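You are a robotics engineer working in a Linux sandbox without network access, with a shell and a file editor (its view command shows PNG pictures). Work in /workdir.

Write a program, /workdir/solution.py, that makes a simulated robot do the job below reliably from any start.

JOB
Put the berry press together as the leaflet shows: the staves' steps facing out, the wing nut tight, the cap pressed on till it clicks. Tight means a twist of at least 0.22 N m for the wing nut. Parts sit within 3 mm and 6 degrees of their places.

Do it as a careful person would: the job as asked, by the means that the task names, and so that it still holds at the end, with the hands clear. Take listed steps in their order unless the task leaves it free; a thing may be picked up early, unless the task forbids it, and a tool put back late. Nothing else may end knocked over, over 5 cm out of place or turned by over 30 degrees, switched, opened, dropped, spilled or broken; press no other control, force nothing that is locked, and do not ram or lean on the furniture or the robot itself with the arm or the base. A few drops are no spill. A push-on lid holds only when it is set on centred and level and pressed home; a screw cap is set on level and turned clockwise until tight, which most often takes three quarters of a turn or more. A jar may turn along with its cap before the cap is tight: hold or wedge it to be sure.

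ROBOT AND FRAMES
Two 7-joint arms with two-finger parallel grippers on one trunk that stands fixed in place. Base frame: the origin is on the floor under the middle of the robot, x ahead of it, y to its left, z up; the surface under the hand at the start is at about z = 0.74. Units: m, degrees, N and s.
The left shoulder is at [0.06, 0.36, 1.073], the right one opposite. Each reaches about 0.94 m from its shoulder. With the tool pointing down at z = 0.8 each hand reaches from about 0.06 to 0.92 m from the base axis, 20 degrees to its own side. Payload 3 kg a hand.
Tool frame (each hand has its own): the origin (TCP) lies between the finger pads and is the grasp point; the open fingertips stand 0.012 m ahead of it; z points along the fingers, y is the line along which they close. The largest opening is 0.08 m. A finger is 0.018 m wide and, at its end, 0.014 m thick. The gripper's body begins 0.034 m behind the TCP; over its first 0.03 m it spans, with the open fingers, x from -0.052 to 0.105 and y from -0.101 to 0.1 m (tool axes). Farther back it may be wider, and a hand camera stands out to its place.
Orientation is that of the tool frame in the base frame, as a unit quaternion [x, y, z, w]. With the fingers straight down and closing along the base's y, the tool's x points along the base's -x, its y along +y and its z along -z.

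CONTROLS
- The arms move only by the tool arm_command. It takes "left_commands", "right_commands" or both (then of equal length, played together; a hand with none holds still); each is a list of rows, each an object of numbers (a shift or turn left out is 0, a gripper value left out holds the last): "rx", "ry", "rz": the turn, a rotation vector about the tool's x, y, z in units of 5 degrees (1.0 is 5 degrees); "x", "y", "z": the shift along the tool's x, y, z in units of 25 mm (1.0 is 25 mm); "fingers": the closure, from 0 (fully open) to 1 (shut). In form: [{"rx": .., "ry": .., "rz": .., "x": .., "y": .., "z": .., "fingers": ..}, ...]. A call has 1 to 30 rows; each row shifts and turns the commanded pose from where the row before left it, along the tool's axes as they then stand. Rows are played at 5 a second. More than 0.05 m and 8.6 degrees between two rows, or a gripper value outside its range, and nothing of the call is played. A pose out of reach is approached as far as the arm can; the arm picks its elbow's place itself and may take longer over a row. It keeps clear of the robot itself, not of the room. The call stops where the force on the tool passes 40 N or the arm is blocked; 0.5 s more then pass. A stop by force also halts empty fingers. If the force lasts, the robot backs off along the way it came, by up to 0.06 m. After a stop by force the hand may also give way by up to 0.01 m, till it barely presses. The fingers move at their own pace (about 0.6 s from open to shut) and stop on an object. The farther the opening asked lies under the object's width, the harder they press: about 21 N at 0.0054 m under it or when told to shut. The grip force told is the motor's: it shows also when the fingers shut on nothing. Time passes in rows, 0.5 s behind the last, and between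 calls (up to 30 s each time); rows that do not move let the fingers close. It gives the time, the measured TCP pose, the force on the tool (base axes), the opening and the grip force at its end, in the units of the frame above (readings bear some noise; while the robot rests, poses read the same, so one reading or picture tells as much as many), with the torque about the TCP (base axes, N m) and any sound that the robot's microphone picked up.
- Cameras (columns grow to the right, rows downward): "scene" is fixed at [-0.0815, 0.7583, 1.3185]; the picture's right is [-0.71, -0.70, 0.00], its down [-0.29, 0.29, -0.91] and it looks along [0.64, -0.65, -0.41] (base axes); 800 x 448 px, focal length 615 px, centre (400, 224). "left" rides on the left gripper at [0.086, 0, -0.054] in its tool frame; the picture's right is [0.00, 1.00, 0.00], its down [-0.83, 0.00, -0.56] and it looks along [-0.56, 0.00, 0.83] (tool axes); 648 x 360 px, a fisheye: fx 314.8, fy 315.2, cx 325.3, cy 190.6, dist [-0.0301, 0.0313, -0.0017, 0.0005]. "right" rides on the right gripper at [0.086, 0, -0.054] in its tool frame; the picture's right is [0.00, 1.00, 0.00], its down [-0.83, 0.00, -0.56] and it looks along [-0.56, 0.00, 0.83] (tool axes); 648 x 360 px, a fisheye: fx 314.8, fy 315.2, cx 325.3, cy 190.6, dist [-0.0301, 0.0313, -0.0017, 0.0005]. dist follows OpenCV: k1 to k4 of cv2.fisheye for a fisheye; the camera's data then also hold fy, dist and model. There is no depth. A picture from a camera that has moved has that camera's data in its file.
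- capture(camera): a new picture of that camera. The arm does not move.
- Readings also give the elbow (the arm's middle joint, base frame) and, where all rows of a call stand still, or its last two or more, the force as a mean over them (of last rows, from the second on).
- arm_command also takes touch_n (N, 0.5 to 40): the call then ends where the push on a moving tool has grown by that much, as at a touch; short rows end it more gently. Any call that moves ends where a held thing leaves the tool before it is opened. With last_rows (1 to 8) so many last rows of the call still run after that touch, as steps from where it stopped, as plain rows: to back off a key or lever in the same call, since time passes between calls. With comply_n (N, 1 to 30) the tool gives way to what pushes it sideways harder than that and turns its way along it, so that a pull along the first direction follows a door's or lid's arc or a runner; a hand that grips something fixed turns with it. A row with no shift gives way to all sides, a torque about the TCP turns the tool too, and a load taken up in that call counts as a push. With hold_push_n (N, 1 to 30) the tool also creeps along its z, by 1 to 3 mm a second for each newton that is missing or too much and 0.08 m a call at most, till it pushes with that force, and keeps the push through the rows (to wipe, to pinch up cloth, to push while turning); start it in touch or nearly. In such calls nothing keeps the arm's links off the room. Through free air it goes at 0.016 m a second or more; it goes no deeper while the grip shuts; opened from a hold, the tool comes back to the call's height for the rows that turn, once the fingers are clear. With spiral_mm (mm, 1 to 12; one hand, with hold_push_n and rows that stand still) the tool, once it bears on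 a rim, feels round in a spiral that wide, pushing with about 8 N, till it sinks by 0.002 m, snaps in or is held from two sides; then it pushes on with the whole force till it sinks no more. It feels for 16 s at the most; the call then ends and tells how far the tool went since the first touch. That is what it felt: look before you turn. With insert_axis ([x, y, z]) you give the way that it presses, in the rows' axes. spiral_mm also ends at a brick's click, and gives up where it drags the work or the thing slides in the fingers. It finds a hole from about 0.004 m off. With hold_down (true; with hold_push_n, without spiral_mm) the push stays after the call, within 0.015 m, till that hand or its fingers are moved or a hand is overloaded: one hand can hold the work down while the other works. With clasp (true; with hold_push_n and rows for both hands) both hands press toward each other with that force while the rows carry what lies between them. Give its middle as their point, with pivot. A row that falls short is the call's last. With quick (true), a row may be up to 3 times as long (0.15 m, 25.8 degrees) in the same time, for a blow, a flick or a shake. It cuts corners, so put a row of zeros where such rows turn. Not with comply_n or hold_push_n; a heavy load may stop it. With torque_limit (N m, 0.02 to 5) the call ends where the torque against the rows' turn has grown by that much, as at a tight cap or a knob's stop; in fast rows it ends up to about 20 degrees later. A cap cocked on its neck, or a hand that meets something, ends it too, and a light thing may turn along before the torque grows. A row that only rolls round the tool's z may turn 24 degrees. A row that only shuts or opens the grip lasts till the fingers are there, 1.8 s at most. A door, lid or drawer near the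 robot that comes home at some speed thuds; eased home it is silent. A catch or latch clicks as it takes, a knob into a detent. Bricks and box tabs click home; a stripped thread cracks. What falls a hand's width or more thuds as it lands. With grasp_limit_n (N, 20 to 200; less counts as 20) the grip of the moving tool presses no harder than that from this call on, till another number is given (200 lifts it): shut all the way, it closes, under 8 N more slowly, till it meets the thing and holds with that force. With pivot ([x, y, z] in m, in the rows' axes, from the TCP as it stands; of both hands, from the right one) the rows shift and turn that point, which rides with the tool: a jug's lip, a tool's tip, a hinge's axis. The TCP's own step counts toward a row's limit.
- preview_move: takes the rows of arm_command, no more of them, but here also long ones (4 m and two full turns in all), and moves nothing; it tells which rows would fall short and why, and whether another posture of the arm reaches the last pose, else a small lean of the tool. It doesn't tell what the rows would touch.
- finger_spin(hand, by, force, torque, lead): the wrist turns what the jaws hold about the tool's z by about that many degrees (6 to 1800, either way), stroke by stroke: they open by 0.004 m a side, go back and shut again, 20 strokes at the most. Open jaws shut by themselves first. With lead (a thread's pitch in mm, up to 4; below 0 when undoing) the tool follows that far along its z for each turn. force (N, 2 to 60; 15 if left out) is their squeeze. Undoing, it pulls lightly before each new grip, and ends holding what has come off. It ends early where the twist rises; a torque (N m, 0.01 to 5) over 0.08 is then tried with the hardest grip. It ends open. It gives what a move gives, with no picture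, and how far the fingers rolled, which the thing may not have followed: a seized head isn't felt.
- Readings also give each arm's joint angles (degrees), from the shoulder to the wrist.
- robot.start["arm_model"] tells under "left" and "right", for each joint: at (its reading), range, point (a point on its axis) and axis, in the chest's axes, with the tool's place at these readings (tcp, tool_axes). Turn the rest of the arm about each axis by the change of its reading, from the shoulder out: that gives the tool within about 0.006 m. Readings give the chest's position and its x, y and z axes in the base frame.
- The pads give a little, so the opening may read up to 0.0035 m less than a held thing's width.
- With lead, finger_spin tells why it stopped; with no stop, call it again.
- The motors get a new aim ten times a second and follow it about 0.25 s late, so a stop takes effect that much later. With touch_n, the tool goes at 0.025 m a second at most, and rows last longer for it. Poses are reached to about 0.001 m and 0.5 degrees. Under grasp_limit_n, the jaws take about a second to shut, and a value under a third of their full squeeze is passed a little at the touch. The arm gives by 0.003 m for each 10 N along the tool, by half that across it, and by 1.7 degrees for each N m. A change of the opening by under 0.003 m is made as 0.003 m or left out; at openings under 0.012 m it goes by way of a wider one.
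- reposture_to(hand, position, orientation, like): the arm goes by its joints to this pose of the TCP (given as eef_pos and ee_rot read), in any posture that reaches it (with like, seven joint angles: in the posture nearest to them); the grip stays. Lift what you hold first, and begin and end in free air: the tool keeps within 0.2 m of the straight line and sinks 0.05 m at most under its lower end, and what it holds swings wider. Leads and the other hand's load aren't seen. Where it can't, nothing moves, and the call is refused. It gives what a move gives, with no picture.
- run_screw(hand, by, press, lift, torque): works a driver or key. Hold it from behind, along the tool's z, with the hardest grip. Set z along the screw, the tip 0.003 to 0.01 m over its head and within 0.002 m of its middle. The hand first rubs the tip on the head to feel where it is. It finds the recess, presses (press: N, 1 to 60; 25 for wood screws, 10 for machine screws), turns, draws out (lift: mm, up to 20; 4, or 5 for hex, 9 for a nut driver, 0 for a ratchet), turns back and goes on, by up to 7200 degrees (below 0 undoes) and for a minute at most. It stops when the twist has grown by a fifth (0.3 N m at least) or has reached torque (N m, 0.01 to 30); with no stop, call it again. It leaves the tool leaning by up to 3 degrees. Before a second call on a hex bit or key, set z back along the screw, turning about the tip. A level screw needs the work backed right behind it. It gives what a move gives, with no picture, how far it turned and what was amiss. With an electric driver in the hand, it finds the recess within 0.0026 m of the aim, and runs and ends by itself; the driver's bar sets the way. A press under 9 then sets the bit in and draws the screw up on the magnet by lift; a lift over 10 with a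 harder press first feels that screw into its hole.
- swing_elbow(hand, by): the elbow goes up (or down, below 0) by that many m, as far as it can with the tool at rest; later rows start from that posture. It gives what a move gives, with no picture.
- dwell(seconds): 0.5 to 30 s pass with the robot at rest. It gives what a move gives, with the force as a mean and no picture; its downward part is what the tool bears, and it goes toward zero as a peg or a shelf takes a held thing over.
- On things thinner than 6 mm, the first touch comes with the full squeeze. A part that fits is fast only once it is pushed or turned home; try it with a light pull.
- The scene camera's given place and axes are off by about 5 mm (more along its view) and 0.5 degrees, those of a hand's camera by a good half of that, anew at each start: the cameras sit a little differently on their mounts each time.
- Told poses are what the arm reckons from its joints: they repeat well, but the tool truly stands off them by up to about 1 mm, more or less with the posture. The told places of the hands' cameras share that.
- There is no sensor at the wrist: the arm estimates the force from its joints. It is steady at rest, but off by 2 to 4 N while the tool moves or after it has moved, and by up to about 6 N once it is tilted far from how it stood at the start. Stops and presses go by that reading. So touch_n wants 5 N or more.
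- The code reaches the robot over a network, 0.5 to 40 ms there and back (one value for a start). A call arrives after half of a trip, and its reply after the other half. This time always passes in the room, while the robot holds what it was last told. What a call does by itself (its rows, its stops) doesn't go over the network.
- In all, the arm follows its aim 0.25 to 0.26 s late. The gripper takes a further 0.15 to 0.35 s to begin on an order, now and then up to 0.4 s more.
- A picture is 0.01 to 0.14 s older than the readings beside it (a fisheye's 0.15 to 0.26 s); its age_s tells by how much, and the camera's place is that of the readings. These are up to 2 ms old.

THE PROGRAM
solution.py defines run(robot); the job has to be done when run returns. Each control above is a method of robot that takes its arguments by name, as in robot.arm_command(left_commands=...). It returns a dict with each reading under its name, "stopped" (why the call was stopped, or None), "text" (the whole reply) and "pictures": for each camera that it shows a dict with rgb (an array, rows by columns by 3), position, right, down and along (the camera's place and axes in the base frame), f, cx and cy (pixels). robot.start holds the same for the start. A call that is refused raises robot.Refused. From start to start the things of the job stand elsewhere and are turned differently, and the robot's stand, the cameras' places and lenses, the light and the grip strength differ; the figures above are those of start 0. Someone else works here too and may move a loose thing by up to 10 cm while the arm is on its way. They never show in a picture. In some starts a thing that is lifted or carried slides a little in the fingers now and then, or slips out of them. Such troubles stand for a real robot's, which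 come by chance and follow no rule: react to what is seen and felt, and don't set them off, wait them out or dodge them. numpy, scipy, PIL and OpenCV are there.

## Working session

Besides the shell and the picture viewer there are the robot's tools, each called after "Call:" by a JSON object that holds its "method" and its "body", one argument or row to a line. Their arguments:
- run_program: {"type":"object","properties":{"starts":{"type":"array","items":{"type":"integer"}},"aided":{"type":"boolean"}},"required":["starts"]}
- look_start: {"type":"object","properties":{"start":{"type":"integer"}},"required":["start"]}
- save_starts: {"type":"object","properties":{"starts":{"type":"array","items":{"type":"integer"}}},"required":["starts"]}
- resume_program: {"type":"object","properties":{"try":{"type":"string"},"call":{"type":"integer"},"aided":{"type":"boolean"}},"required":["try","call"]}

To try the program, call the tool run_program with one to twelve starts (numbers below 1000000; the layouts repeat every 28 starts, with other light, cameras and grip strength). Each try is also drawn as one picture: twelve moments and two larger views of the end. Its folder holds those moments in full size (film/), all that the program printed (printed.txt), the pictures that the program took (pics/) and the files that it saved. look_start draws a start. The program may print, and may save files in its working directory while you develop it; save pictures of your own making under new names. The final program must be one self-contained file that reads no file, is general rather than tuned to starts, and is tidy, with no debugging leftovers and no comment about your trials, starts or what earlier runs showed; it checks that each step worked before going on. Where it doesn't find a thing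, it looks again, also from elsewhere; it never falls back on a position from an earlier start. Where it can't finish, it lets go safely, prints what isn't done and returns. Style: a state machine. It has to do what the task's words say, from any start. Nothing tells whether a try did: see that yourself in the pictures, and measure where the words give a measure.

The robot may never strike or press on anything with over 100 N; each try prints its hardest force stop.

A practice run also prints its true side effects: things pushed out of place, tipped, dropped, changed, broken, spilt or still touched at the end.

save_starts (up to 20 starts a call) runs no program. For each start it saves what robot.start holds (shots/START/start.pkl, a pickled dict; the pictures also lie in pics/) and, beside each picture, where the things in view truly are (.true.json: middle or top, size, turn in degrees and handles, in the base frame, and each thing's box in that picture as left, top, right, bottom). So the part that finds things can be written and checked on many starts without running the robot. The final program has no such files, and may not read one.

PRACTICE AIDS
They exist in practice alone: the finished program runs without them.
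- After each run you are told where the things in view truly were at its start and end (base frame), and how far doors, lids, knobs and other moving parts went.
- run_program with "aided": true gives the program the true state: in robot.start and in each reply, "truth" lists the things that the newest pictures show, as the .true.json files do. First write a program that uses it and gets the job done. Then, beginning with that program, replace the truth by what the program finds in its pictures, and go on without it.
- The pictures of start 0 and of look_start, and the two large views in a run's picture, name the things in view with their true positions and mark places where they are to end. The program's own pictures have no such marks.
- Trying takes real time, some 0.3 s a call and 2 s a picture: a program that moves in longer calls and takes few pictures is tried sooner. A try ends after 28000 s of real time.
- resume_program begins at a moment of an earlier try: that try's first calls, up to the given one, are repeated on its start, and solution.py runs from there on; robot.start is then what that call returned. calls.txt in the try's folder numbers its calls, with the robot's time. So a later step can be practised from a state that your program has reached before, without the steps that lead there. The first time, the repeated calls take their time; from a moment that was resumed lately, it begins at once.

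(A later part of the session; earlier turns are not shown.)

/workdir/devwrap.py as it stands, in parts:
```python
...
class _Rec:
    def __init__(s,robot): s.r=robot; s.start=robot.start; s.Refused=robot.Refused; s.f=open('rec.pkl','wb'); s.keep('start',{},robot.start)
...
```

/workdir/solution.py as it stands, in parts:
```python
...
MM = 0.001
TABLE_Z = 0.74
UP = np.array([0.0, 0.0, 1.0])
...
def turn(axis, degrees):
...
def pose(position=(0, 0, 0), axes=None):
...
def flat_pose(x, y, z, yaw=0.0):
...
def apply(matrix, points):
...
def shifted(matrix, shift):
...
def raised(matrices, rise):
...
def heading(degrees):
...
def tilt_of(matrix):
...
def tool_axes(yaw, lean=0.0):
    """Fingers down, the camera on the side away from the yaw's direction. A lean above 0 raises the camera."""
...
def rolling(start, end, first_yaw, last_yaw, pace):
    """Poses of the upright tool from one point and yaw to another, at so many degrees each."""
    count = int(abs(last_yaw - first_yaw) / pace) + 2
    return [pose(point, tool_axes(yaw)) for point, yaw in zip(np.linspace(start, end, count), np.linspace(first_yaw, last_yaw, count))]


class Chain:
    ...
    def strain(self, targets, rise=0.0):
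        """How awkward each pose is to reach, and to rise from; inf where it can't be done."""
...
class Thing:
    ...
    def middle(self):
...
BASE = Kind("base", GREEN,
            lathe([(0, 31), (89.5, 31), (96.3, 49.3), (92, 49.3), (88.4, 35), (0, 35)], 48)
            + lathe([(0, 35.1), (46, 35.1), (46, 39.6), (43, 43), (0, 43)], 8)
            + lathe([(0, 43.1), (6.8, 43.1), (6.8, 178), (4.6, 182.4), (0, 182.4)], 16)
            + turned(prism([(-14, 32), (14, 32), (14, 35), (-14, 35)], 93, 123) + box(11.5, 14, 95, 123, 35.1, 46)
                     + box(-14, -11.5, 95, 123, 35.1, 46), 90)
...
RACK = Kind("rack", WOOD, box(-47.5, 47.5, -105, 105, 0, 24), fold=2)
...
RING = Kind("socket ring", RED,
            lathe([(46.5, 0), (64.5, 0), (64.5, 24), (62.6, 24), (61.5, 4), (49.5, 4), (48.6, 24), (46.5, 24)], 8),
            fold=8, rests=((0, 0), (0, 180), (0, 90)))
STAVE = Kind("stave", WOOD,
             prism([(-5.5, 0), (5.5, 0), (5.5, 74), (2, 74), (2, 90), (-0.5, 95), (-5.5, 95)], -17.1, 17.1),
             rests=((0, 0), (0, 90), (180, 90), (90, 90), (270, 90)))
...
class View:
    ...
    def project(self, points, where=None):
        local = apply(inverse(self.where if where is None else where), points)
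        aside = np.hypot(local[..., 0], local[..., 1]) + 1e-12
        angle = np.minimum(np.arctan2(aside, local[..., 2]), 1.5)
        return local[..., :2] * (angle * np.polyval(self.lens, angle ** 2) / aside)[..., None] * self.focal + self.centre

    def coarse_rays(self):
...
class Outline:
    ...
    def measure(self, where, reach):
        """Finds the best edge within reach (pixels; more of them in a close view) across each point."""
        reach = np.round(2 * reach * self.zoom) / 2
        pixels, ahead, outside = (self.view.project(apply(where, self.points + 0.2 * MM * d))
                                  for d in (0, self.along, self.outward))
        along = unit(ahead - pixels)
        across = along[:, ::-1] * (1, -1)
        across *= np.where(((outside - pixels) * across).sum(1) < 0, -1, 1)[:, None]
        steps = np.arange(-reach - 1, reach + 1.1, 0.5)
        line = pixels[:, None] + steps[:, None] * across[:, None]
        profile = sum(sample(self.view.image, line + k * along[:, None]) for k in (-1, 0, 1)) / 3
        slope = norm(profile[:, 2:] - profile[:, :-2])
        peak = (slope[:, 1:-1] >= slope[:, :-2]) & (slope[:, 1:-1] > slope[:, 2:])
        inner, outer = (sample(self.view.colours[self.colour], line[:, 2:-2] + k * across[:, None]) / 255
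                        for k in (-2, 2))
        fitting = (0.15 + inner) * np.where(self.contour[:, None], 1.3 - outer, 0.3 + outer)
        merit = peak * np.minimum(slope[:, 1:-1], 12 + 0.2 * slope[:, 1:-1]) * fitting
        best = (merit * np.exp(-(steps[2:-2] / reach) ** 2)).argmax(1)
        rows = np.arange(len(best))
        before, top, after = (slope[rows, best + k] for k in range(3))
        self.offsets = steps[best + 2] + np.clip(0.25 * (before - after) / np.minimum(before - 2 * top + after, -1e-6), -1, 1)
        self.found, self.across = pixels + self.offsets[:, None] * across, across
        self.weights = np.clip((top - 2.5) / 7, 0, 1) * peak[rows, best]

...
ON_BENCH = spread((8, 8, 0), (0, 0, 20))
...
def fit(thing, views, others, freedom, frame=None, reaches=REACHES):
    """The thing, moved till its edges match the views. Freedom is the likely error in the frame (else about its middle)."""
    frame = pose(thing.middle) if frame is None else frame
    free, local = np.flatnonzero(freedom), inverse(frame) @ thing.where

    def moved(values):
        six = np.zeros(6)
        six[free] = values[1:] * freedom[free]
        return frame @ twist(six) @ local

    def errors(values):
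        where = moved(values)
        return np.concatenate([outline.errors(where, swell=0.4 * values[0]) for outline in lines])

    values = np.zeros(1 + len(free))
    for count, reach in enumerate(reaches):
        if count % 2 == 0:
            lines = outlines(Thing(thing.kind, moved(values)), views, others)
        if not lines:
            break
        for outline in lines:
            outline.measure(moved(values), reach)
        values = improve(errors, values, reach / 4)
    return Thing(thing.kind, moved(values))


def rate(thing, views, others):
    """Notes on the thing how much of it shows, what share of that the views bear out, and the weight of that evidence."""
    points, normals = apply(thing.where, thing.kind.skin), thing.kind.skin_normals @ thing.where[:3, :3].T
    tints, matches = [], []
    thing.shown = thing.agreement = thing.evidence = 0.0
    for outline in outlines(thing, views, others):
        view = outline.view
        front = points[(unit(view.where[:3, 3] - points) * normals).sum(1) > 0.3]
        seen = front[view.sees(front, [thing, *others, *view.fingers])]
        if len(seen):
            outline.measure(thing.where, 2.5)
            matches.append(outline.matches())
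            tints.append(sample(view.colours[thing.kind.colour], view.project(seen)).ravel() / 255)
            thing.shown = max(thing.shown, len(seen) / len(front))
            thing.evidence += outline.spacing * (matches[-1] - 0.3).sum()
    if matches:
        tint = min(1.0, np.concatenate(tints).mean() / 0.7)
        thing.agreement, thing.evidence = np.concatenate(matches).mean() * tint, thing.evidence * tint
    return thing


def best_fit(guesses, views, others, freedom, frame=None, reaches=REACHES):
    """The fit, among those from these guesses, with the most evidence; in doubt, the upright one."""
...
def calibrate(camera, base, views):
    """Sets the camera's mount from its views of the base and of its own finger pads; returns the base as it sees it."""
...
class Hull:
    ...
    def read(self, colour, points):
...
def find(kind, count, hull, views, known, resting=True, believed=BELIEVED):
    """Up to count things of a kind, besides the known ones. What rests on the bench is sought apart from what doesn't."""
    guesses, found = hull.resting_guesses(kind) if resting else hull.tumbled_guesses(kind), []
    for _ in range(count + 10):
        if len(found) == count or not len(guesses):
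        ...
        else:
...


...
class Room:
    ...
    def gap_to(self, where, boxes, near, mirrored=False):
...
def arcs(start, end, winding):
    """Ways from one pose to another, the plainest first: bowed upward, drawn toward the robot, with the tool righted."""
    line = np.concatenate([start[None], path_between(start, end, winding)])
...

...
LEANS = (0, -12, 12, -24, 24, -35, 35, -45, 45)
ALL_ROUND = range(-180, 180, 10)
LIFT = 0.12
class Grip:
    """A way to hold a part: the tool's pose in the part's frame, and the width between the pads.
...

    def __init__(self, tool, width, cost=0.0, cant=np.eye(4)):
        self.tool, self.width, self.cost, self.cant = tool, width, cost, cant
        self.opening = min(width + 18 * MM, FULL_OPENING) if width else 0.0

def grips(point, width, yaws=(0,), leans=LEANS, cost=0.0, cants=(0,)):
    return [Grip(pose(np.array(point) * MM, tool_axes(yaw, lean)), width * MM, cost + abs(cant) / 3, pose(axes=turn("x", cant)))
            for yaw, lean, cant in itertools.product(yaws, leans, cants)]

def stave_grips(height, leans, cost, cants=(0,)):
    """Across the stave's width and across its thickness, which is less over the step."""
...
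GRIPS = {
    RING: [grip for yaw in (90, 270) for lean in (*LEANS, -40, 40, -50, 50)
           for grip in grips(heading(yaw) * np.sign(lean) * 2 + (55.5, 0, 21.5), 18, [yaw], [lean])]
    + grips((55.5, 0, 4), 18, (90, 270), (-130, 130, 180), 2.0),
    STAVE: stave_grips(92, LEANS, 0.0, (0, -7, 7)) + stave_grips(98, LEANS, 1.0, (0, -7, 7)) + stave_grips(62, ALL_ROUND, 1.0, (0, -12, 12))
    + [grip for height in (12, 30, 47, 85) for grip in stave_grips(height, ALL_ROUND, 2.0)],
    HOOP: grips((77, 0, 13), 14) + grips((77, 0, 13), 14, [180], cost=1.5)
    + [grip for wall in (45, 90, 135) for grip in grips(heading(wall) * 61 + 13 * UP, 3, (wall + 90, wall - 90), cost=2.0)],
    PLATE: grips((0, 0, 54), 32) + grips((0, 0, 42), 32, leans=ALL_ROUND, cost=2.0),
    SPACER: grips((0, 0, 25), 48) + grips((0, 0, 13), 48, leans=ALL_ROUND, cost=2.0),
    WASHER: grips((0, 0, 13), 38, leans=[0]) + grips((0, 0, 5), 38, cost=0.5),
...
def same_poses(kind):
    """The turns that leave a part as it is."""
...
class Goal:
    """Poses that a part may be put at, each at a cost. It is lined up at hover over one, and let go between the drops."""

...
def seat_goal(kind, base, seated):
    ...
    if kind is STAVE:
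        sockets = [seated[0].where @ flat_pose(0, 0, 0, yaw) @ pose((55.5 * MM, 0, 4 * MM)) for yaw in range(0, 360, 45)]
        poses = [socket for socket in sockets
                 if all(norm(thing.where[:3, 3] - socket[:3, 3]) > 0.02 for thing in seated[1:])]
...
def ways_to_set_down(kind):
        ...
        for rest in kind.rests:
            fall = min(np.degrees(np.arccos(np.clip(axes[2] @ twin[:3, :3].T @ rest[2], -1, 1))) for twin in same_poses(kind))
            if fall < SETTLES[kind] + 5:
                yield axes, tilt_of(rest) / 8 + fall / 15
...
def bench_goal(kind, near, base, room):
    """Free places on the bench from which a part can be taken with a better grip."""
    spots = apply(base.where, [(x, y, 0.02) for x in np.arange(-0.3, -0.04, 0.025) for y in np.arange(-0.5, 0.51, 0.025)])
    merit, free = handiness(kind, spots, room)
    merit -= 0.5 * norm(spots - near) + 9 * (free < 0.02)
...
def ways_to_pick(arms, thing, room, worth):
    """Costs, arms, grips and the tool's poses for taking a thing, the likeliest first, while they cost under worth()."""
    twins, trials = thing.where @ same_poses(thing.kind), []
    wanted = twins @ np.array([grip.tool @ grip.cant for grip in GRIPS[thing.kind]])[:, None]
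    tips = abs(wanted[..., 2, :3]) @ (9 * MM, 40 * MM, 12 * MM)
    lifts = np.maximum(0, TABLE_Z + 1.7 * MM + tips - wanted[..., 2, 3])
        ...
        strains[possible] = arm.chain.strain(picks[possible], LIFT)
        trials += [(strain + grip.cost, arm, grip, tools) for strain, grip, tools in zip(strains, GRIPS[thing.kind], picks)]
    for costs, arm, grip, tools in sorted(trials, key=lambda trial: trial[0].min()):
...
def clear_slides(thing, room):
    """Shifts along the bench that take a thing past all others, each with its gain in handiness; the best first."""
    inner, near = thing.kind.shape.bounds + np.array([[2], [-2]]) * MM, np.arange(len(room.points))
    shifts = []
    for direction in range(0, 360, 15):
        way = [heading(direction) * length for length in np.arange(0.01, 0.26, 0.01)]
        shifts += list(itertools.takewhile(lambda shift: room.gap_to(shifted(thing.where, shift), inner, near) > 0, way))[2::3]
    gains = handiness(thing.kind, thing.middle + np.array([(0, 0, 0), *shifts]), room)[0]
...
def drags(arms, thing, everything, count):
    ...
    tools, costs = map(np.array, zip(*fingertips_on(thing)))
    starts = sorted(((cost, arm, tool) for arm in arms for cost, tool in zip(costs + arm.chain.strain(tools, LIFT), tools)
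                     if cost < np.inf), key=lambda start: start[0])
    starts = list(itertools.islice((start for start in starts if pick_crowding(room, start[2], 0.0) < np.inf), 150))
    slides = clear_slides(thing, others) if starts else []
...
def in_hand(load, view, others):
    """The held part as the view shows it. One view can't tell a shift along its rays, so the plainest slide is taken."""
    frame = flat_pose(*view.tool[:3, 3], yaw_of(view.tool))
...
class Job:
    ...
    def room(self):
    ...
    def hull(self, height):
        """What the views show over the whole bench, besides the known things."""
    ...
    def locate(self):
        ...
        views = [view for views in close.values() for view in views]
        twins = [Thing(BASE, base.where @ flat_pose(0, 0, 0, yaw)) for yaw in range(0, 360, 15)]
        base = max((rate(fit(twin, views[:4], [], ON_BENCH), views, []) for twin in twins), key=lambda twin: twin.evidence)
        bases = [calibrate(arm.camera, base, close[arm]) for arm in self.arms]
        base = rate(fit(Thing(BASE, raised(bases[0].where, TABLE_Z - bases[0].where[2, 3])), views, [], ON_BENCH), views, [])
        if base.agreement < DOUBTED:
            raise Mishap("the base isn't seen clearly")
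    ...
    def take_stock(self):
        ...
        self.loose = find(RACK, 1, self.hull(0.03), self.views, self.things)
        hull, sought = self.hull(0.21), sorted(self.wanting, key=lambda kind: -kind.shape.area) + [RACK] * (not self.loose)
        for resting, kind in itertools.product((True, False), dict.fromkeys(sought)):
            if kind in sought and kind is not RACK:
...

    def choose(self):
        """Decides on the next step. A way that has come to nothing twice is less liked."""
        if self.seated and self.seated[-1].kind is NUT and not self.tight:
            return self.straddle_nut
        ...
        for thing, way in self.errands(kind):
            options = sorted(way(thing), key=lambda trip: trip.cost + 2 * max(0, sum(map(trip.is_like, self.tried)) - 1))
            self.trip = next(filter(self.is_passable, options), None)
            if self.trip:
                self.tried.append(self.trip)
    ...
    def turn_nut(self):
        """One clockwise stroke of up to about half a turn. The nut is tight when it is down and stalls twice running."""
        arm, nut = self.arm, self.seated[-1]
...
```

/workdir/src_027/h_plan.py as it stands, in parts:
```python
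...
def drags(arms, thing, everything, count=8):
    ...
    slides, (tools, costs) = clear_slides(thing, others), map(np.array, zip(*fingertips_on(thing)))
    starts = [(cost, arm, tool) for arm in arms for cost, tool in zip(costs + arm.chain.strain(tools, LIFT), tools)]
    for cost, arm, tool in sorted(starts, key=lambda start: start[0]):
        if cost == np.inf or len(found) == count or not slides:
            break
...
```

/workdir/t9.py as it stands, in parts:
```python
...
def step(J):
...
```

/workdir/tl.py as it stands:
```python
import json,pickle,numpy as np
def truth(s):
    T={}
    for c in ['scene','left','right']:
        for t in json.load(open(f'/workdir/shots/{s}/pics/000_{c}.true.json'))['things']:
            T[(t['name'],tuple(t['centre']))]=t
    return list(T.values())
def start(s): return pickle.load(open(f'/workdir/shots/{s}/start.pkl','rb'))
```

```bash
cd /workdir; python - <<'E'
def sub(p,a,b):
    p='src/'+p+'.py'; s=open(p).read(); assert s.count(a)==1,(p,a,s.count(a)); open(p,'w').write(s.replace(a,b))
sub('c_chain',"""    return [pose(point, tool_axes(yaw)) for point, yaw in zip(np.linspace(start, end, count), np.linspace(first_yaw, last_yaw, count))]
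""","""    points, yaws = np.linspace(start, end, count), np.linspace(first_yaw, last_yaw, count)
    return [pose(point, tool_axes(yaw)) for point, yaw in zip(points, yaws)]
""")
sub('e_view',"""        return local[..., :2] * (angle * np.polyval(self.lens, angle ** 2) / aside)[..., None] * self.focal + self.centre
""","""        bent = angle * np.polyval(self.lens, angle ** 2)
        return local[..., :2] * (bent / aside)[..., None] * self.focal + self.centre
""")
sub('e_view',"""        self.offsets = steps[best + 2] + np.clip(0.25 * (before - after) / np.minimum(before - 2 * top + after, -1e-6), -1, 1)
""","""        bend = np.minimum(before - 2 * top + after, -1e-6)
        self.offsets = steps[best + 2] + np.clip(0.25 * (before - after) / bend, -1, 1)
""")
sub('e_view',"The thing, moved till its edges match the views. Freedom is the likely error in the frame (else about its middle).","The thing, moved till its edges match the views. Freedom is its likely error, in the frame or at its middle.")
sub('e_view',"Notes on the thing how much of it shows, what share of that the views bear out, and the weight of that evidence.","Notes on the thing how much of it shows, what share of that the views bear out, and how much evidence it is.")
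sub('f_find',"Up to count things of a kind, besides the known ones. What rests on the bench is sought apart from what doesn't.","Up to count things of a kind besides the known ones: either resting on the bench, or tumbled in any way.")
sub('g_room',"Ways from one pose to another, the plainest first: bowed upward, drawn toward the robot, with the tool righted.","Ways from one pose to another: straight first, then bowed upward, drawn toward the robot, the tool righted.")
sub('h_plan',"""    return [Grip(pose(np.array(point) * MM, tool_axes(yaw, lean)), width * MM, cost + abs(cant) / 3, pose(axes=turn("x", cant)))
""","""    return [Grip(pose(np.array(point) * MM, tool_axes(yaw, lean)), width * MM, cost + abs(cant) / 3, cant)
""")
sub('h_plan',"""    def __init__(self, tool, width, cost=0.0, cant=np.eye(4)):
        self.tool, self.width, self.cost, self.cant = tool, width, cost, cant
""","""    def __init__(self, tool, width, cost=0.0, cant=0.0):
        self.tool, self.width, self.cost, self.cant = tool, width, cost, pose(axes=turn("x", cant))
""")
sub('h_plan',"""    STAVE: stave_grips(92, LEANS, 0.0, (0, -7, 7)) + stave_grips(98, LEANS, 1.0, (0, -7, 7)) + stave_grips(62, ALL_ROUND, 1.0, (0, -12, 12))
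""","""    STAVE: stave_grips(92, LEANS, 0.0, (0, -7, 7)) + stave_grips(98, LEANS, 1.0, (0, -7, 7))
    + stave_grips(62, ALL_ROUND, 1.0, (0, -12, 12))
""")
sub('h_plan',"""    + [grip for wall in (45, 90, 135) for grip in grips(heading(wall) * 61 + 13 * UP, 3, (wall + 90, wall - 90), cost=2.0)],
""","""    + [grip for wall in (45, 90, 135)
       for grip in grips(heading(wall) * 61 + 13 * UP, 3, (wall + 90, wall - 90), cost=2.0)],
""")
sub('h_plan',"Poses that a part may be put at, each at a cost. It is lined up at hover over one, and let go between the drops.","Poses that a part may be put at, each at a cost. It is lined up at hover over one, let go between the drops.")
sub('h_plan',"""        sockets = [seated[0].where @ flat_pose(0, 0, 0, yaw) @ pose((55.5 * MM, 0, 4 * MM)) for yaw in range(0, 360, 45)]
""","""        sockets = seated[0].where @ same_poses(RING) @ pose((55.5 * MM, 0, 4 * MM))
""")
sub('h_plan',"""            fall = min(np.degrees(np.arccos(np.clip(axes[2] @ twin[:3, :3].T @ rest[2], -1, 1))) for twin in same_poses(kind))
""","""            fall = min(tilt_of(axes @ twin[:3, :3].T @ rest.T) for twin in same_poses(kind))
""")
sub('h_plan',"""    spots = apply(base.where, [(x, y, 0.02) for x in np.arange(-0.3, -0.04, 0.025) for y in np.arange(-0.5, 0.51, 0.025)])
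""","""    grid = itertools.product(np.arange(-0.3, -0.04, 0.025), np.arange(-0.5, 0.51, 0.025), [0.02])
    spots = apply(base.where, list(grid))
""")
sub('h_plan',"Costs, arms, grips and the tool's poses for taking a thing, the likeliest first, while they cost under worth().","Costs, arms, grips and the tool's poses for taking a thing, the likeliest first, while under worth().")
sub('h_plan',"""    twins, trials = thing.where @ same_poses(thing.kind), []
    wanted = twins @ np.array([grip.tool @ grip.cant for grip in GRIPS[thing.kind]])[:, None]
""","""    twins, holds, trials = thing.where @ same_poses(thing.kind), GRIPS[thing.kind], []
    wanted = twins @ np.array([grip.tool @ grip.cant for grip in holds])[:, None]
""")
sub('h_plan',"zip(strains, GRIPS[thing.kind], picks)","zip(strains, holds, picks)")
sub('h_plan',"""    inner, near = thing.kind.shape.bounds + np.array([[2], [-2]]) * MM, np.arange(len(room.points))
    shifts = []
""","""    def is_clear(shift):
        return room.gap_to(shifted(thing.where, shift), inner, np.arange(len(room.points))) > 0

    inner, shifts = thing.kind.shape.bounds + np.array([[2], [-2]]) * MM, []
""")
sub('h_plan',"itertools.takewhile(lambda shift: room.gap_to(shifted(thing.where, shift), inner, near) > 0, way)","itertools.takewhile(is_clear, way)")
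sub('h_plan',"""    starts = sorted(((cost, arm, tool) for arm in arms for cost, tool in zip(costs + arm.chain.strain(tools, LIFT), tools)
                     if cost < np.inf), key=lambda start: start[0])
""","""    starts = [(cost, arm, tool) for arm in arms for cost, tool in zip(costs + arm.chain.strain(tools, LIFT), tools)]
    starts = sorted((start for start in starts if start[0] < np.inf), key=lambda start: start[0])
""")
sub('j_job',"The held part as the view shows it. One view can't tell a shift along its rays, so the plainest slide is taken.","The held part as the view shows it. A view can't tell a shift along its rays, so the plainest slide is taken.")
sub('j_job',"""        twins = [Thing(BASE, base.where @ flat_pose(0, 0, 0, yaw)) for yaw in range(0, 360, 15)]
        base = max((rate(fit(twin, views[:4], [], ON_BENCH), views, []) for twin in twins), key=lambda twin: twin.evidence)
        bases = [calibrate(arm.camera, base, close[arm]) for arm in self.arms]
        base = rate(fit(Thing(BASE, raised(bases[0].where, TABLE_Z - bases[0].where[2, 3])), views, [], ON_BENCH), views, [])
""","""        twins = [fit(Thing(BASE, base.where @ flat_pose(0, 0, 0, yaw)), views[:4], [], ON_BENCH)
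                 for yaw in range(0, 360, 15)]
        base = max(twins, key=lambda twin: rate(twin, views, []).evidence)
        where, _ = [calibrate(arm.camera, base, close[arm]).where for arm in self.arms]
        base = best_fit([Thing(BASE, raised(where, TABLE_Z - where[2, 3]))], views, [], ON_BENCH)
""")
sub('j_job',"""        hull, sought = self.hull(0.21), sorted(self.wanting, key=lambda kind: -kind.shape.area) + [RACK] * (not self.loose)
""","""        hull = self.hull(0.21)
        sought = sorted(self.wanting, key=lambda kind: -kind.shape.area) + [RACK] * (not self.loose)
""")
sub('j_job',"""            options = sorted(way(thing), key=lambda trip: trip.cost + 2 * max(0, sum(map(trip.is_like, self.tried)) - 1))
            self.trip = next(filter(self.is_passable, options), None)
""","""            self.trip = next(filter(self.is_passable, sorted(way(thing), key=self.dislike)), None)
""")
sub('j_job','''    def choose(self):
        """Decides on the next step. A way that has come to nothing twice is less liked."""
''','''    def dislike(self, trip):
        """The trip's cost, raised where its like has come to nothing twice."""
        return trip.cost + 2 * max(0, sum(map(trip.is_like, self.tried)) - 1)

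    def choose(self):
        """Decides on the next step."""
''')
sub('j_job',"One clockwise stroke of up to about half a turn. The nut is tight when it is down and stalls twice running.","One clockwise stroke of about half a turn. The nut is tight when it is down and stalls twice running.")
E
grep -n '.\{121,\}' src/*.py; cat > build.sh <<'E'
#!/bin/bash
# usage: build.sh [dev]
cd /workdir
python - "$1" <<'P'
import glob,sys,ast
s="\n\n\n".join(open(f).read().strip("\n") for f in sorted(glob.glob("src/*.py")))+"\n"
if sys.argv[1]=="dev": s='import os; os.environ["OPENBLAS_NUM_THREADS"]="1"\n'+s+open("devwrap.py").read()
ast.parse(s); open("solution.py","w").write(s)
P
E
./build.sh; python - <<'E'
import ast,re,collections
s=open('/workdir/solution.py').read(); t=ast.parse(s)
names=collections.Counter(re.findall(r'[A-Za-z_]\w*',s))
for n in ast.walk(t):
    if isinstance(n,(ast.FunctionDef,ast.ClassDef)) and names[n.name]<2: print('unused def',n.name)
    if isinstance(n,ast.Name) and isinstance(n.ctx,ast.Store) and names[n.id]<2: print('unused',n.id)
    if isinstance(n,ast.Attribute) and isinstance(n.ctx,ast.Store) and names[n.attr]<2: print('unused attr',n.attr)
E
export OPENBLAS_NUM_THREADS=1; python t9.py 30 44 & python t16.py 028_start46:19 028_start43:1; wait
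```

```text
not seen: spacer
028_start46 14.3 s
 rack0.69 wing0.69 wash0.79 cap0.74
  MISSED spacer block [0.68, -0.1, 0.847] 0
028_start43 16.5 s
 rack0.62 sock0.62 pres0.75 top 0.68 stav0.72 stav0.63 stav0.77 stav0.66 stav0.72 stav0.66 stav0.62 stav0.65 spac0.77 spac0.75 wing0.65 wash0.70 cap0.68
30 16  51
44 16  60
```

```bash
cd /workdir; ./build.sh dev
```

```text
(no output)
```

Call:
{"method": "run_program", "body": {
  "starts": [53,54,56,57,62,64],
  "aided": true
}}

```text
start 53: the program ran to its end; ended at 1601 s after 711 calls; force stops 0; side effects: none; picture: runs/029_start53/film.png
truly, at the start (base frame, m): socket ring middle [0.391, -0.098, 0.752], turned -63.0 degrees; oak stave middle [0.565, -0.039, 0.787], turned -172.0 degrees; oak stave middle [0.861, 0.29, 0.787], turned 120.0 degrees; oak stave middle [0.769, 0.069, 0.787], turned -106.0 degrees; oak stave middle [0.623, 0.159, 0.787], turned 169.0 degrees; oak stave middle [0.628, 0.344, 0.787], turned -57.0 degrees; oak stave middle [0.821, 0.218, 0.787], turned 103.0 degrees; oak stave middle [0.424, 0.283, 0.787], turned 34.0 degrees; oak stave middle [0.505, 0.127, 0.787], turned 9.0 degrees; top hoop middle [0.788, -0.406, 0.749], turned -55.0 degrees; pressing plate middle [0.527, 0.265, 0.766], turned 156.0 degrees; spacer block middle [0.701, 0.461, 0.752], turned 71.0 degrees; spacer block middle [0.612, 0.468, 0.752], turned -66.0 degrees; thrust washer middle [0.568, -0.269, 0.744], turned 139.0 degrees; wing nut middle [0.579, -0.411, 0.75], turned -72.0 degrees; spindle cap middle [0.779, -0.236, 0.749], turned 71.0 degrees
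truly, at the end (base frame, m): socket ring middle [0.679, 0.0, 0.787], turned -90.0 degrees; oak stave middle [0.641, -0.04, 0.826], turned -134.0 degrees; oak stave middle [0.64, 0.039, 0.826], turned 135.0 degrees; oak stave middle [0.735, 0.0, 0.826], turned 0.0 degrees; oak stave middle [0.679, 0.055, 0.826], turned 90.0 degrees; oak stave middle [0.719, -0.039, 0.826], turned -45.0 degrees; oak stave middle [0.624, 0.0, 0.826], turned -180.0 degrees; oak stave middle [0.68, -0.056, 0.826], turned -90.0 degrees; oak stave middle [0.719, 0.039, 0.826], turned 45.0 degrees; top hoop middle [0.68, -0.001, 0.861], turned -90.0 degrees; pressing plate middle [0.68, -0.001, 0.809], turned 125.0 degrees; spacer block middle [0.68, -0.001, 0.871], turned 16.0 degrees; spacer block middle [0.681, 0.0, 0.847], turned -88.0 degrees; thrust washer middle [0.68, 0.0, 0.887], turned 149.0 degrees; wing nut middle [0.68, 0.0, 0.901], turned -107.0 degrees; spindle cap middle [0.68, 0.0, 0.922], turned 98.0 degrees
carry: the part slipped out of the fingers
carry: the part slipped out of the fingers
carry: the part slipped out of the fingers
pick: the fingers didn't close on the top hoop
The press is together.

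start 54: the program ran to its end; ended at 913 s after 386 calls; force stops 0; side effects: none; picture: runs/029_start54/film.png
truly, at the start (base frame, m): socket ring middle [0.468, -0.202, 0.752], turned -111.0 degrees; oak stave middle [0.838, 0.198, 0.787], turned 36.0 degrees; oak stave middle [0.524, -0.007, 0.787], turned -43.0 degrees; oak stave middle [0.811, 0.014, 0.787], turned 90.0 degrees; oak stave middle [0.594, 0.24, 0.787], turned -123.0 degrees; oak stave middle [0.629, 0.1, 0.787], turned -127.0 degrees; oak stave middle [0.652, 0.326, 0.787], turned -93.0 degrees; oak stave middle [0.716, 0.027, 0.787], turned 164.0 degrees; oak stave middle [0.696, -0.212, 0.787], turned -172.0 degrees; top hoop middle [0.763, -0.447, 0.749], turned 2.0 degrees; pressing plate middle [0.509, 0.367, 0.766], turned 63.0 degrees; spacer block middle [0.455, 0.198, 0.752], turned -62.0 degrees; spacer block middle [0.829, 0.311, 0.752], turned -158.0 degrees; thrust washer middle [0.467, -0.471, 0.744], turned 119.0 degrees; wing nut middle [0.565, -0.358, 0.75], turned 66.0 degrees; spindle cap middle [0.78, -0.304, 0.749], turned 18.0 degrees
truly, at the end (base frame, m): socket ring middle [0.68, -0.1, 0.787], turned -45.0 degrees; oak stave middle [0.68, -0.155, 0.826], turned -90.0 degrees; oak stave middle [0.719, -0.139, 0.826], turned -45.0 degrees; oak stave middle [0.68, -0.044, 0.826], turned 90.0 degrees; oak stave middle [0.641, -0.139, 0.826], turned -135.0 degrees; oak stave middle [0.641, -0.06, 0.826], turned 135.0 degrees; oak stave middle [0.719, -0.06, 0.826], turned 45.0 degrees; oak stave middle [0.624, -0.1, 0.826], turned -180.0 degrees; oak stave middle [0.735, -0.099, 0.826], turned 0.0 degrees; top hoop middle [0.68,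 -0.1, 0.861], turned 90.0 degrees; pressing plate middle [0.679, -0.1, 0.809], turned 25.0 degrees; spacer block middle [0.68, -0.101, 0.847], turned -90.0 degrees; spacer block middle [0.679, -0.1, 0.871], turned -179.0 degrees; thrust washer middle [0.68, -0.1, 0.887], turned 147.0 degrees; wing nut middle [0.68, -0.1, 0.901], turned 66.0 degrees; spindle cap middle [0.68, -0.1, 0.922], turned 49.0 degrees
The press is together.

start 56: the program ran to its end; ended at 1376 s after 610 calls; force stops 0; side effects: none; picture: runs/029_start56/film.png
truly, at the start (base frame, m): socket ring middle [0.56, -0.305, 0.752], turned -166.0 degrees; oak stave middle [0.667, 0.504, 0.787], turned -9.0 degrees; oak stave middle [0.522, 0.37, 0.787], turned 137.0 degrees; oak stave middle [0.607, 0.316, 0.787], turned -87.0 degrees; oak stave middle [0.44, 0.362, 0.787], turned 178.0 degrees; oak stave middle [0.762, 0.141, 0.787], turned 115.0 degrees; oak stave middle [0.82, 0.226, 0.787], turned -51.0 degrees; oak stave middle [0.558, 0.087, 0.787], turned -135.0 degrees; oak stave middle [0.833, 0.298, 0.787], turned 135.0 degrees; top hoop middle [0.756, -0.132, 0.749], turned -64.0 degrees; pressing plate middle [0.616, 0.23, 0.766], turned -90.0 degrees; spacer block middle [0.483, 0.221, 0.752], turned -73.0 degrees; spacer block middle [0.621, 0.408, 0.752], turned 150.0 degrees; thrust washer middle [0.772, -0.328, 0.744], turned -21.0 degrees; wing nut middle [0.826, -0.42, 0.75], turned -157.0 degrees; spindle cap middle [0.53, -0.018, 0.749], turned -145.0 degrees
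truly, at the end (base frame, m): socket ring middle [0.68, 0.05, 0.787], turned -90.0 degrees; oak stave middle [0.641, 0.011, 0.826], turned -135.0 degrees; oak stave middle [0.719, 0.09, 0.826], turned 45.0 degrees; oak stave middle [0.72, 0.011, 0.826], turned -45.0 degrees; oak stave middle [0.736, 0.051, 0.826], turned 0.0 degrees; oak stave middle [0.641, 0.089, 0.826], turned 135.0 degrees; oak stave middle [0.625, 0.05, 0.826], turned -180.0 degrees; oak stave middle [0.681, -0.005, 0.826], turned -91.0 degrees; oak stave middle [0.68, 0.106, 0.826], turned 90.0 degrees; top hoop middle [0.681, 0.05, 0.861], turned -90.0 degrees; pressing plate middle [0.68, 0.05, 0.809], turned -107.0 degrees; spacer block middle [0.68, 0.05, 0.847], turned -64.0 degrees; spacer block middle [0.68, 0.049, 0.871], turned 127.0 degrees; thrust washer middle [0.68, 0.049, 0.887], turned -39.0 degrees; wing nut middle [0.68, 0.05, 0.901], turned -102.0 degrees; spindle cap middle [0.68, 0.05, 0.922], turned -110.0 degrees
carry: the part slipped out of the fingers
carry: the part slipped out of the fingers
carry: the part slipped out of the fingers
check: the wing nut isn't seen in its place
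The press is together.

start 57: the program ran to its end; ended at 2575 s after 1134 calls; force stops 0; side effects: none; picture: runs/029_start57/film.png
truly, at the start (base frame, m): socket ring middle [0.452, 0.011, 0.752], turned -157.0 degrees; oak stave middle [0.865, 0.441, 0.787], turned -163.0 degrees; oak stave middle [0.565, 0.192, 0.787], turned 115.0 degrees; oak stave middle [0.725, 0.21, 0.787], turned -28.0 degrees; oak stave middle [0.78, 0.194, 0.787], turned 120.0 degrees; oak stave middle [0.649, 0.342, 0.787], turned -88.0 degrees; oak stave middle [0.587, 0.299, 0.787], turned -108.0 degrees; oak stave middle [0.586, 0.465, 0.787], turned 58.0 degrees; oak stave middle [0.823, 0.12, 0.787], turned 115.0 degrees; top hoop middle [0.733, -0.16, 0.749], turned 158.0 degrees; pressing plate middle [0.426, 0.319, 0.766], turned 80.0 degrees; spacer block middle [0.516, 0.448, 0.752], turned 26.0 degrees; spacer block middle [0.716, 0.521, 0.752], turned 16.0 degrees; thrust washer middle [0.757, -0.354, 0.744], turned 32.0 degrees; wing nut middle [0.82, 0.011, 0.75], turned 17.0 degrees; spindle cap middle [0.6, -0.372, 0.749], turned 98.0 degrees
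truly, at the end (base frame, m): socket ring middle [0.68, 0.1, 0.787], turned -134.0 degrees; oak stave middle [0.625, 0.099, 0.826], turned -179.0 degrees; oak stave middle [0.736, 0.101, 0.826], turned 1.0 degrees; oak stave middle [0.681, 0.044, 0.826], turned -90.0 degrees; oak stave middle [0.719, 0.14, 0.826], turned 46.0 degrees; oak stave middle [0.642, 0.06, 0.826], turned -134.0 degrees; oak stave middle [0.72, 0.061, 0.826], turned -45.0 degrees; oak stave middle [0.68, 0.155, 0.826], turned 91.0 degrees; oak stave middle [0.641, 0.139, 0.826], turned 136.0 degrees; top hoop middle [0.68, 0.101, 0.861], turned 90.0 degrees; pressing plate middle [0.68, 0.101, 0.809], turned 30.0 degrees; spacer block middle [0.68, 0.1, 0.847], turned 65.0 degrees; spacer block middle [0.681, 0.1, 0.871], turned -2.0 degrees; thrust washer middle [0.68, 0.1, 0.887], turned 32.0 degrees; wing nut middle [0.68, 0.1, 0.901], turned -80.0 degrees; spindle cap middle [0.68, 0.1, 0.922], turned 140.0 degrees
pick: the fingers didn't close on the stave
carry: the part slipped out of the fingers
carry: the part slipped out of the fingers
carry: the part slipped out of the fingers
carry: the part slipped out of the fingers
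carry: the part slipped out of the fingers
The press is together.

start 62: the program ran to its end; ended at 1720 s after 772 calls; force stops 0; side effects: none; picture: runs/029_start62/film.png
truly, at the start (base frame, m): socket ring middle [0.634, -0.221, 0.752], turned -97.0 degrees; oak stave middle [0.528, 0.018, 0.787], turned 159.0 degrees; oak stave middle [0.785, -0.006, 0.787], turned 111.0 degrees; oak stave middle [0.777, 0.088, 0.787], turned -144.0 degrees; oak stave middle [0.833, 0.268, 0.787], turned 66.0 degrees; oak stave middle [0.499, 0.331, 0.787], turned -67.0 degrees; oak stave middle [0.74, 0.381, 0.787], turned -167.0 degrees; oak stave middle [0.621, 0.391, 0.787], turned 56.0 degrees; oak stave middle [0.522, -0.157, 0.787], turned -70.0 degrees; top hoop middle [0.85, -0.385, 0.749], turned 81.0 degrees; pressing plate middle [0.537, 0.143, 0.766], turned -104.0 degrees; spacer block middle [0.643, 0.123, 0.752], turned -104.0 degrees; spacer block middle [0.924, 0.274, 0.752], turned -38.0 degrees; thrust washer middle [0.629, -0.365, 0.744], turned -2.0 degrees; wing nut middle [0.486, -0.297, 0.75], turned -53.0 degrees; spindle cap middle [0.658, -0.476, 0.749], turned -32.0 degrees
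truly, at the end (base frame, m): socket ring middle [0.68, -0.05, 0.787], turned 0.0 degrees; oak stave middle [0.735, -0.051, 0.826], turned 0.0 degrees; oak stave middle [0.68, 0.005, 0.826], turned 90.0 degrees; oak stave middle [0.625, -0.05, 0.826], turned 180.0 degrees; oak stave middle [0.641, -0.089, 0.826], turned -135.0 degrees; oak stave middle [0.719, -0.011, 0.826], turned 45.0 degrees; oak stave middle [0.641, -0.011, 0.826], turned 135.0 degrees; oak stave middle [0.679, -0.105, 0.826], turned -90.0 degrees; oak stave middle [0.719, -0.089, 0.826], turned -45.0 degrees; top hoop middle [0.681, -0.051, 0.861], turned 89.0 degrees; pressing plate middle [0.68, -0.051, 0.809], turned -96.0 degrees; spacer block middle [0.679, -0.05, 0.871], turned -77.0 degrees; spacer block middle [0.68, -0.05, 0.847], turned -88.0 degrees; thrust washer middle [0.68, -0.05, 0.887], turned 43.0 degrees; wing nut middle [0.68, -0.05, 0.901], turned -116.0 degrees; spindle cap middle [0.68, -0.05, 0.922], turned 16.0 degrees
carry: the part slipped out of the fingers
carry: the part slipped out of the fingers
carry: the part slipped out of the fingers
choose: no wing nut can be taken
carry: the part slipped out of the fingers
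The press is together.

start 64: the program ran to its end; ended at 2224 s after 944 calls; force stops 0; side effects: none; picture: runs/029_start64/film.png
truly, at the start (base frame, m): socket ring middle [0.492, -0.224, 0.752], turned 84.0 degrees; oak stave middle [0.632, 0.062, 0.787], turned 99.0 degrees; oak stave middle [0.658, 0.337, 0.787], turned 175.0 degrees; oak stave middle [0.514, 0.003, 0.787], turned 134.0 degrees; oak stave middle [0.482, 0.064, 0.787], turned 177.0 degrees; oak stave middle [0.837, 0.059, 0.787], turned -155.0 degrees; oak stave middle [0.633, 0.115, 0.787], turned -173.0 degrees; oak stave middle [0.913, 0.257, 0.787], turned 55.0 degrees; oak stave middle [0.632, 0.406, 0.787], turned 141.0 degrees; top hoop middle [0.718, -0.301, 0.749], turned -119.0 degrees; pressing plate middle [0.505, 0.315, 0.766], turned 83.0 degrees; spacer block middle [0.83, 0.134, 0.752], turned -26.0 degrees; spacer block middle [0.611, 0.249, 0.752], turned 111.0 degrees; thrust washer middle [0.819, -0.092, 0.744], turned 32.0 degrees; wing nut middle [0.752, -0.462, 0.75], turned 102.0 degrees; spindle cap middle [0.453, -0.386, 0.749], turned 100.0 degrees
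truly, at the end (base frame, m): socket ring middle [0.679, -0.05, 0.787], turned 135.0 degrees; oak stave middle [0.624, -0.05, 0.827], turned 180.0 degrees; oak stave middle [0.68, 0.006, 0.827], turned 90.0 degrees; oak stave middle [0.735, -0.05, 0.826], turned 0.0 degrees; oak stave middle [0.64, -0.011, 0.827], turned 135.0 degrees; oak stave middle [0.64, -0.089, 0.826], turned -135.0 degrees; oak stave middle [0.719, -0.089, 0.826], turned -45.0 degrees; oak stave middle [0.718, -0.011, 0.827], turned 45.0 degrees; oak stave middle [0.679, -0.105, 0.826], turned -90.0 degrees; top hoop middle [0.68, -0.051, 0.861], turned -90.0 degrees; pressing plate middle [0.68, -0.05, 0.809], turned 53.0 degrees; spacer block middle [0.68, -0.051, 0.847], turned -61.0 degrees; spacer block middle [0.68, -0.05, 0.871], turned 106.0 degrees; thrust washer middle [0.679, -0.051, 0.887], turned -47.0 degrees; wing nut middle [0.68, -0.05, 0.901], turned 66.0 degrees; spindle cap middle [0.68, -0.05, 0.922], turned 140.0 degrees
drag: stopped in row 6 (right hand): the arm was blocked; the commanded pose is now the measured one
drag: stopped in row 4 (right hand): the arm was blocked (forearm on something outside); the commanded pose is now the measured one
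drag: stopped in row 4 (right hand): the arm was blocked (forearm on something outside); the commanded pose is now the measured one
drag: stopped in row 4 (right hand): the arm was blocked (forearm on something outside); the commanded pose is now the measured one
drag: stopped in row 4 (right hand): the arm was blocked (forearm on something outside); the commanded pose is now the measured one
drag: stopped in row 4 (right hand): the arm was blocked (forearm on something outside); the commanded pose is now the measured one
The press is together.
```

```bash
cd /workdir; f(){ grep -E 'choose|FAILED|#.*(left the tool|blocked|thud)|take_stock|drag' runs/029_start$1/log.txt | sed -E 's/(rack|sock|pres|top |stav|spac|wing|wash|cap):0\.[0-9]+ //g' | cut -c1-${2:-150}; }; f 64 170 | tail -48; echo; f 62 | tail -22
```

```text
drag #285 t675.0 FAILED Mishap stopped in row 4 (right hand): the arm was blocked (forearm on something outside); the commanded pose is now the measured one
  take_stock #324 t736.6 cap:0.58
choose #324 t736.6 washer DRAG [820.1 -90.6 744. ] right w0 l0 z24 c-0.1 cpu25.2
    # 332  the arm was blocked; the commanded pose is n  [804.5 -94.6 766.8] F [-0.4, -1.2, 2.6] T [0.18, -0.13, -0.07] op 0.0
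    # 333  the arm was blocked (forearm on something ou  [803.  -99.1 766.5] F [0.1, -0.7, 2.1] T [0.12, 0.11, -0.08] op 0.0
drag #333 t788.3 FAILED Mishap stopped in row 4 (right hand): the arm was blocked (forearm on something outside); the commanded pose is now the measured one
  take_stock #373 t851.7 cap:0.63
choose #373 t851.7 washer DRAG [820.1 -90.7 744. ] right w0 l0 z24 c-0.1 cpu25.6
    # 379  the arm was blocked (forearm on something ou  [801.5 -96.2 765.7] F [-1.5, -0.4, 2.7] T [0.08, -0.05, 0.08] op 0.0
    # 380  the arm was blocked; the commanded pose is n  [805.5 -93.6 767. ] F [-1.5, -0.5, 2.2] T [-0.06, -0.08, -0.06] op 0.0
    # 381  the arm was blocked (forearm on something ou  [804.6 -96.8 767.3] F [-1.4, -0.7, 3.0] T [0.09, 0.04, -0.09] op 0.0
drag #381 t900.3 FAILED Mishap stopped in row 4 (right hand): the arm was blocked (forearm on something outside); the commanded pose is now the measured one
  take_stock #419 t958.1 cap:0.59
choose #419 t958.1 washer DRAG [820.  -90.5 744. ] right w0 l12 z27 c-0.1 cpu23.3
    # 425  the arm was blocked (forearm on something ou  [828.1 -90.4 775.7] F [-1.0, -1.1, 2.8] T [0.06, 0.02, -0.15] op 0.0
    # 426  the arm was blocked (forearm on something ou  [832.3 -89.5 777.8] F [-0.8, -1.1, 2.1] T [0.02, 0.11, -0.22] op 0.0
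  drag #428 t1011.8 
  take_stock #468 t1074.2 cap:0.61
choose #468 t1074.2 washer DRAG [819.9 -90.6 744. ] right w0 l0 z24 c-0.1 cpu26.2
    # 475  the arm was blocked (forearm on something ou  [806.8 -95.9 767.2] F [-1.8, -1.6, 1.9] T [0.04, -0.24, -0.08] op 0.0
    # 476  the arm was blocked (forearm on something ou  [806.5 -99.1 767.5] F [-1.6, -0.9, 1.6] T [0.0, -0.14, -0.13] op 0.0
drag #476 t1122.5 FAILED Mishap stopped in row 4 (right hand): the arm was blocked (forearm on something outside); the commanded pose is now the measured one
  take_stock #514 t1180.8 cap:0.62
choose #514 t1180.8 washer DRAG [820.1 -90.7 744. ] right w0 l0 z24 c-0.1 cpu28.6
    # 522  the arm was blocked (forearm on something ou  [805.8 -95.  766.7] F [0.1, -0.2, 2.8] T [-0.13, 0.12, 0.02] op 0.0
    # 523  the arm was blocked (forearm on something ou  [ 804.7 -100.5  767.5] F [-0.2, 1.2, 3.3] T [-0.2, 0.13, 0.02] op 0.0
drag #523 t1232.9 FAILED Mishap stopped in row 4 (right hand): the arm was blocked (forearm on something outside); the commanded pose is now the measured one
  take_stock #562 t1296.2 cap:0.58
choose #562 t1296.2 washer DRAG [820.1 -90.3 744. ] right w0 l15 z26 c-0.0 cpu27.9
  drag #571 t1349.2 
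  take_stock #609 t1407.3 cap:0.59
choose #609 t1407.3 socket ring [ 491.8 -224.3  752. ] right w18 l40 z21 c8.3 cpu2.1
choose #625 t1464.6 stave [912.4 258.5 787.5] left w8 l24 z98 c7.0 cpu0.9
choose #642 t1498.2 stave [837.2  60.6 787.5] left w34 l24 z92 c2.8 cpu1.3
choose #656 t1528.1 stave [480.5  65.1 787.5] right w34 l0 z92 c0.8 cpu1.8
choose #673 t1566.8 stave [632.  116.4 787.5] right w34 l0 z92 c1.4 cpu2.3
choose #688 t1602.0 stave [657.3 338.5 787.5] left w34 l0 z98 c3.3 cpu4.5
choose #705 t1639.3 stave [512.8   3.6 787.5] right w34 l0 z98 c3.4 cpu6.0
choose #722 t1683.2 stave [631.9  63.6 787.5] left w34 l0 z98 c3.4 cpu4.1
choose #740 t1724.4 stave [631.2 407.3 787.5] left w8 l0 z98 c5.2 cpu3.5
choose #755 t1759.4 top hoop [ 718.4 -302.   749. ] right w14 l0 z14 c3.1 cpu1.0
choose #771 t1795.0 pressing plate [503.2 317.  766. ] left w32 l0 z54 c2.1 cpu5.2
choose #789 t1837.2 spacer [830.2 135.1 752. ] left w48 l12 z25 c3.2 cpu3.3
choose #803 t1872.5 spacer [610.1 250.4 752. ] left w48 l0 z25 c0.9 cpu4.6
choose #816 t1904.8 washer [ 804.9 -147.4  744. ] right w38 l0 z14 c1.6 cpu1.5
choose #834 t1945.0 wing nut [ 752. -462.  750.] right w32 l0 z16 c0.4 cpu1.3
  turn_nut #921 t2176.0 e[-0.   0.6  0.5] dy-2 tilt0/0 true[680. -50. 901.] stalledTrue choose
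choose #921 t2176.0 cap [ 452.2 -387.3  749. ] right w22 l0 z14 c1.4 cpu2.3

choose #372 t841.5 spacer [923.6 274.4 752. ] left w48 l35 z25 c6.8 cpu1.1
choose #399 t899.2 spacer [643.1 124.1 752. ] right w48 l0 z25 c0.9 cpu5.5
choose #416 t942.5 washer [ 627.4 -366.3  744. ] right w38 l0 z14 c1.2 cpu2.2
    # 425  the held thing left the tool; the commanded   [ 627.8 -367.2  838.6] F [0.3, 0.7, 0.0] T [0.03, 0.17, -0.06] op 0.0
carry #425 t964.1 FAILED Slip the part slipped out of the fingers
  take_stock #463 t1022.4 cap:0.62
choose #463 t1022.4 washer [ 626.8 -365.1  744. ] right w38 l0 z14 c1.2 cpu2.1
choose #479 t1062.5 wing nut [ 485.5 -298.1  750. ] right w32 l0 z16 c1.0 cpu1.1
    # 485  the held thing left the tool; the commanded  thud [ 507.7 -271.2  909. ] F [-1.2, -0.7, -0.2] T [0.22, 0.14, 0.06] op 0.0141
carry #485 t1077.7 FAILED Slip the part slipped out of the fingers
  take_stock #524 t1135.2 wing:0.66([ 502.5 -283.5  750. ] tilt180) cap:0.63
choose #524 t1135.2 wing nut STAGE [ 502.5 -283.5  750. ] right w68 l150 z3 c19.5 cpu2.4
  take_stock #574 t1233.5 wing:0.68([ 530.6 -287.5  755. ] tilt93) cap:0.66
choose #574 t1233.5 FAILED Mishap no wing nut can be taken
  take_stock #611 t1325.2 wing:0.61([ 530.1 -287.   755.8] tilt90) cap:0.67
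choose #611 t1325.2 wing nut [ 530.1 -287.   755.8] right w68 l50 z13 c8.6 cpu0.4
    # 616  the held thing left the tool; the commanded   [ 531.8 -285.1  875.8] F [-2.6, 2.7, -2.2] T [-0.36, 0.09, 0.08] op 0.0182
carry #616 t1349.9 FAILED Slip the part slipped out of the fingers
  take_stock #655 t1408.7 cap:0.67
choose #655 t1408.7 wing nut [ 556.9 -210.5  750. ] right w32 l0 z16 c0.4 cpu2.6
  turn_nut #749 t1672.5 e[-0.4 -1.3 -0.4] dy-2 tilt0/0 true[680. -50. 901.] stalledTrue choose
choose #749 t1672.5 cap [ 657.  -476.7  749. ] right w22 l0 z14 c0.7 cpu2.3
```

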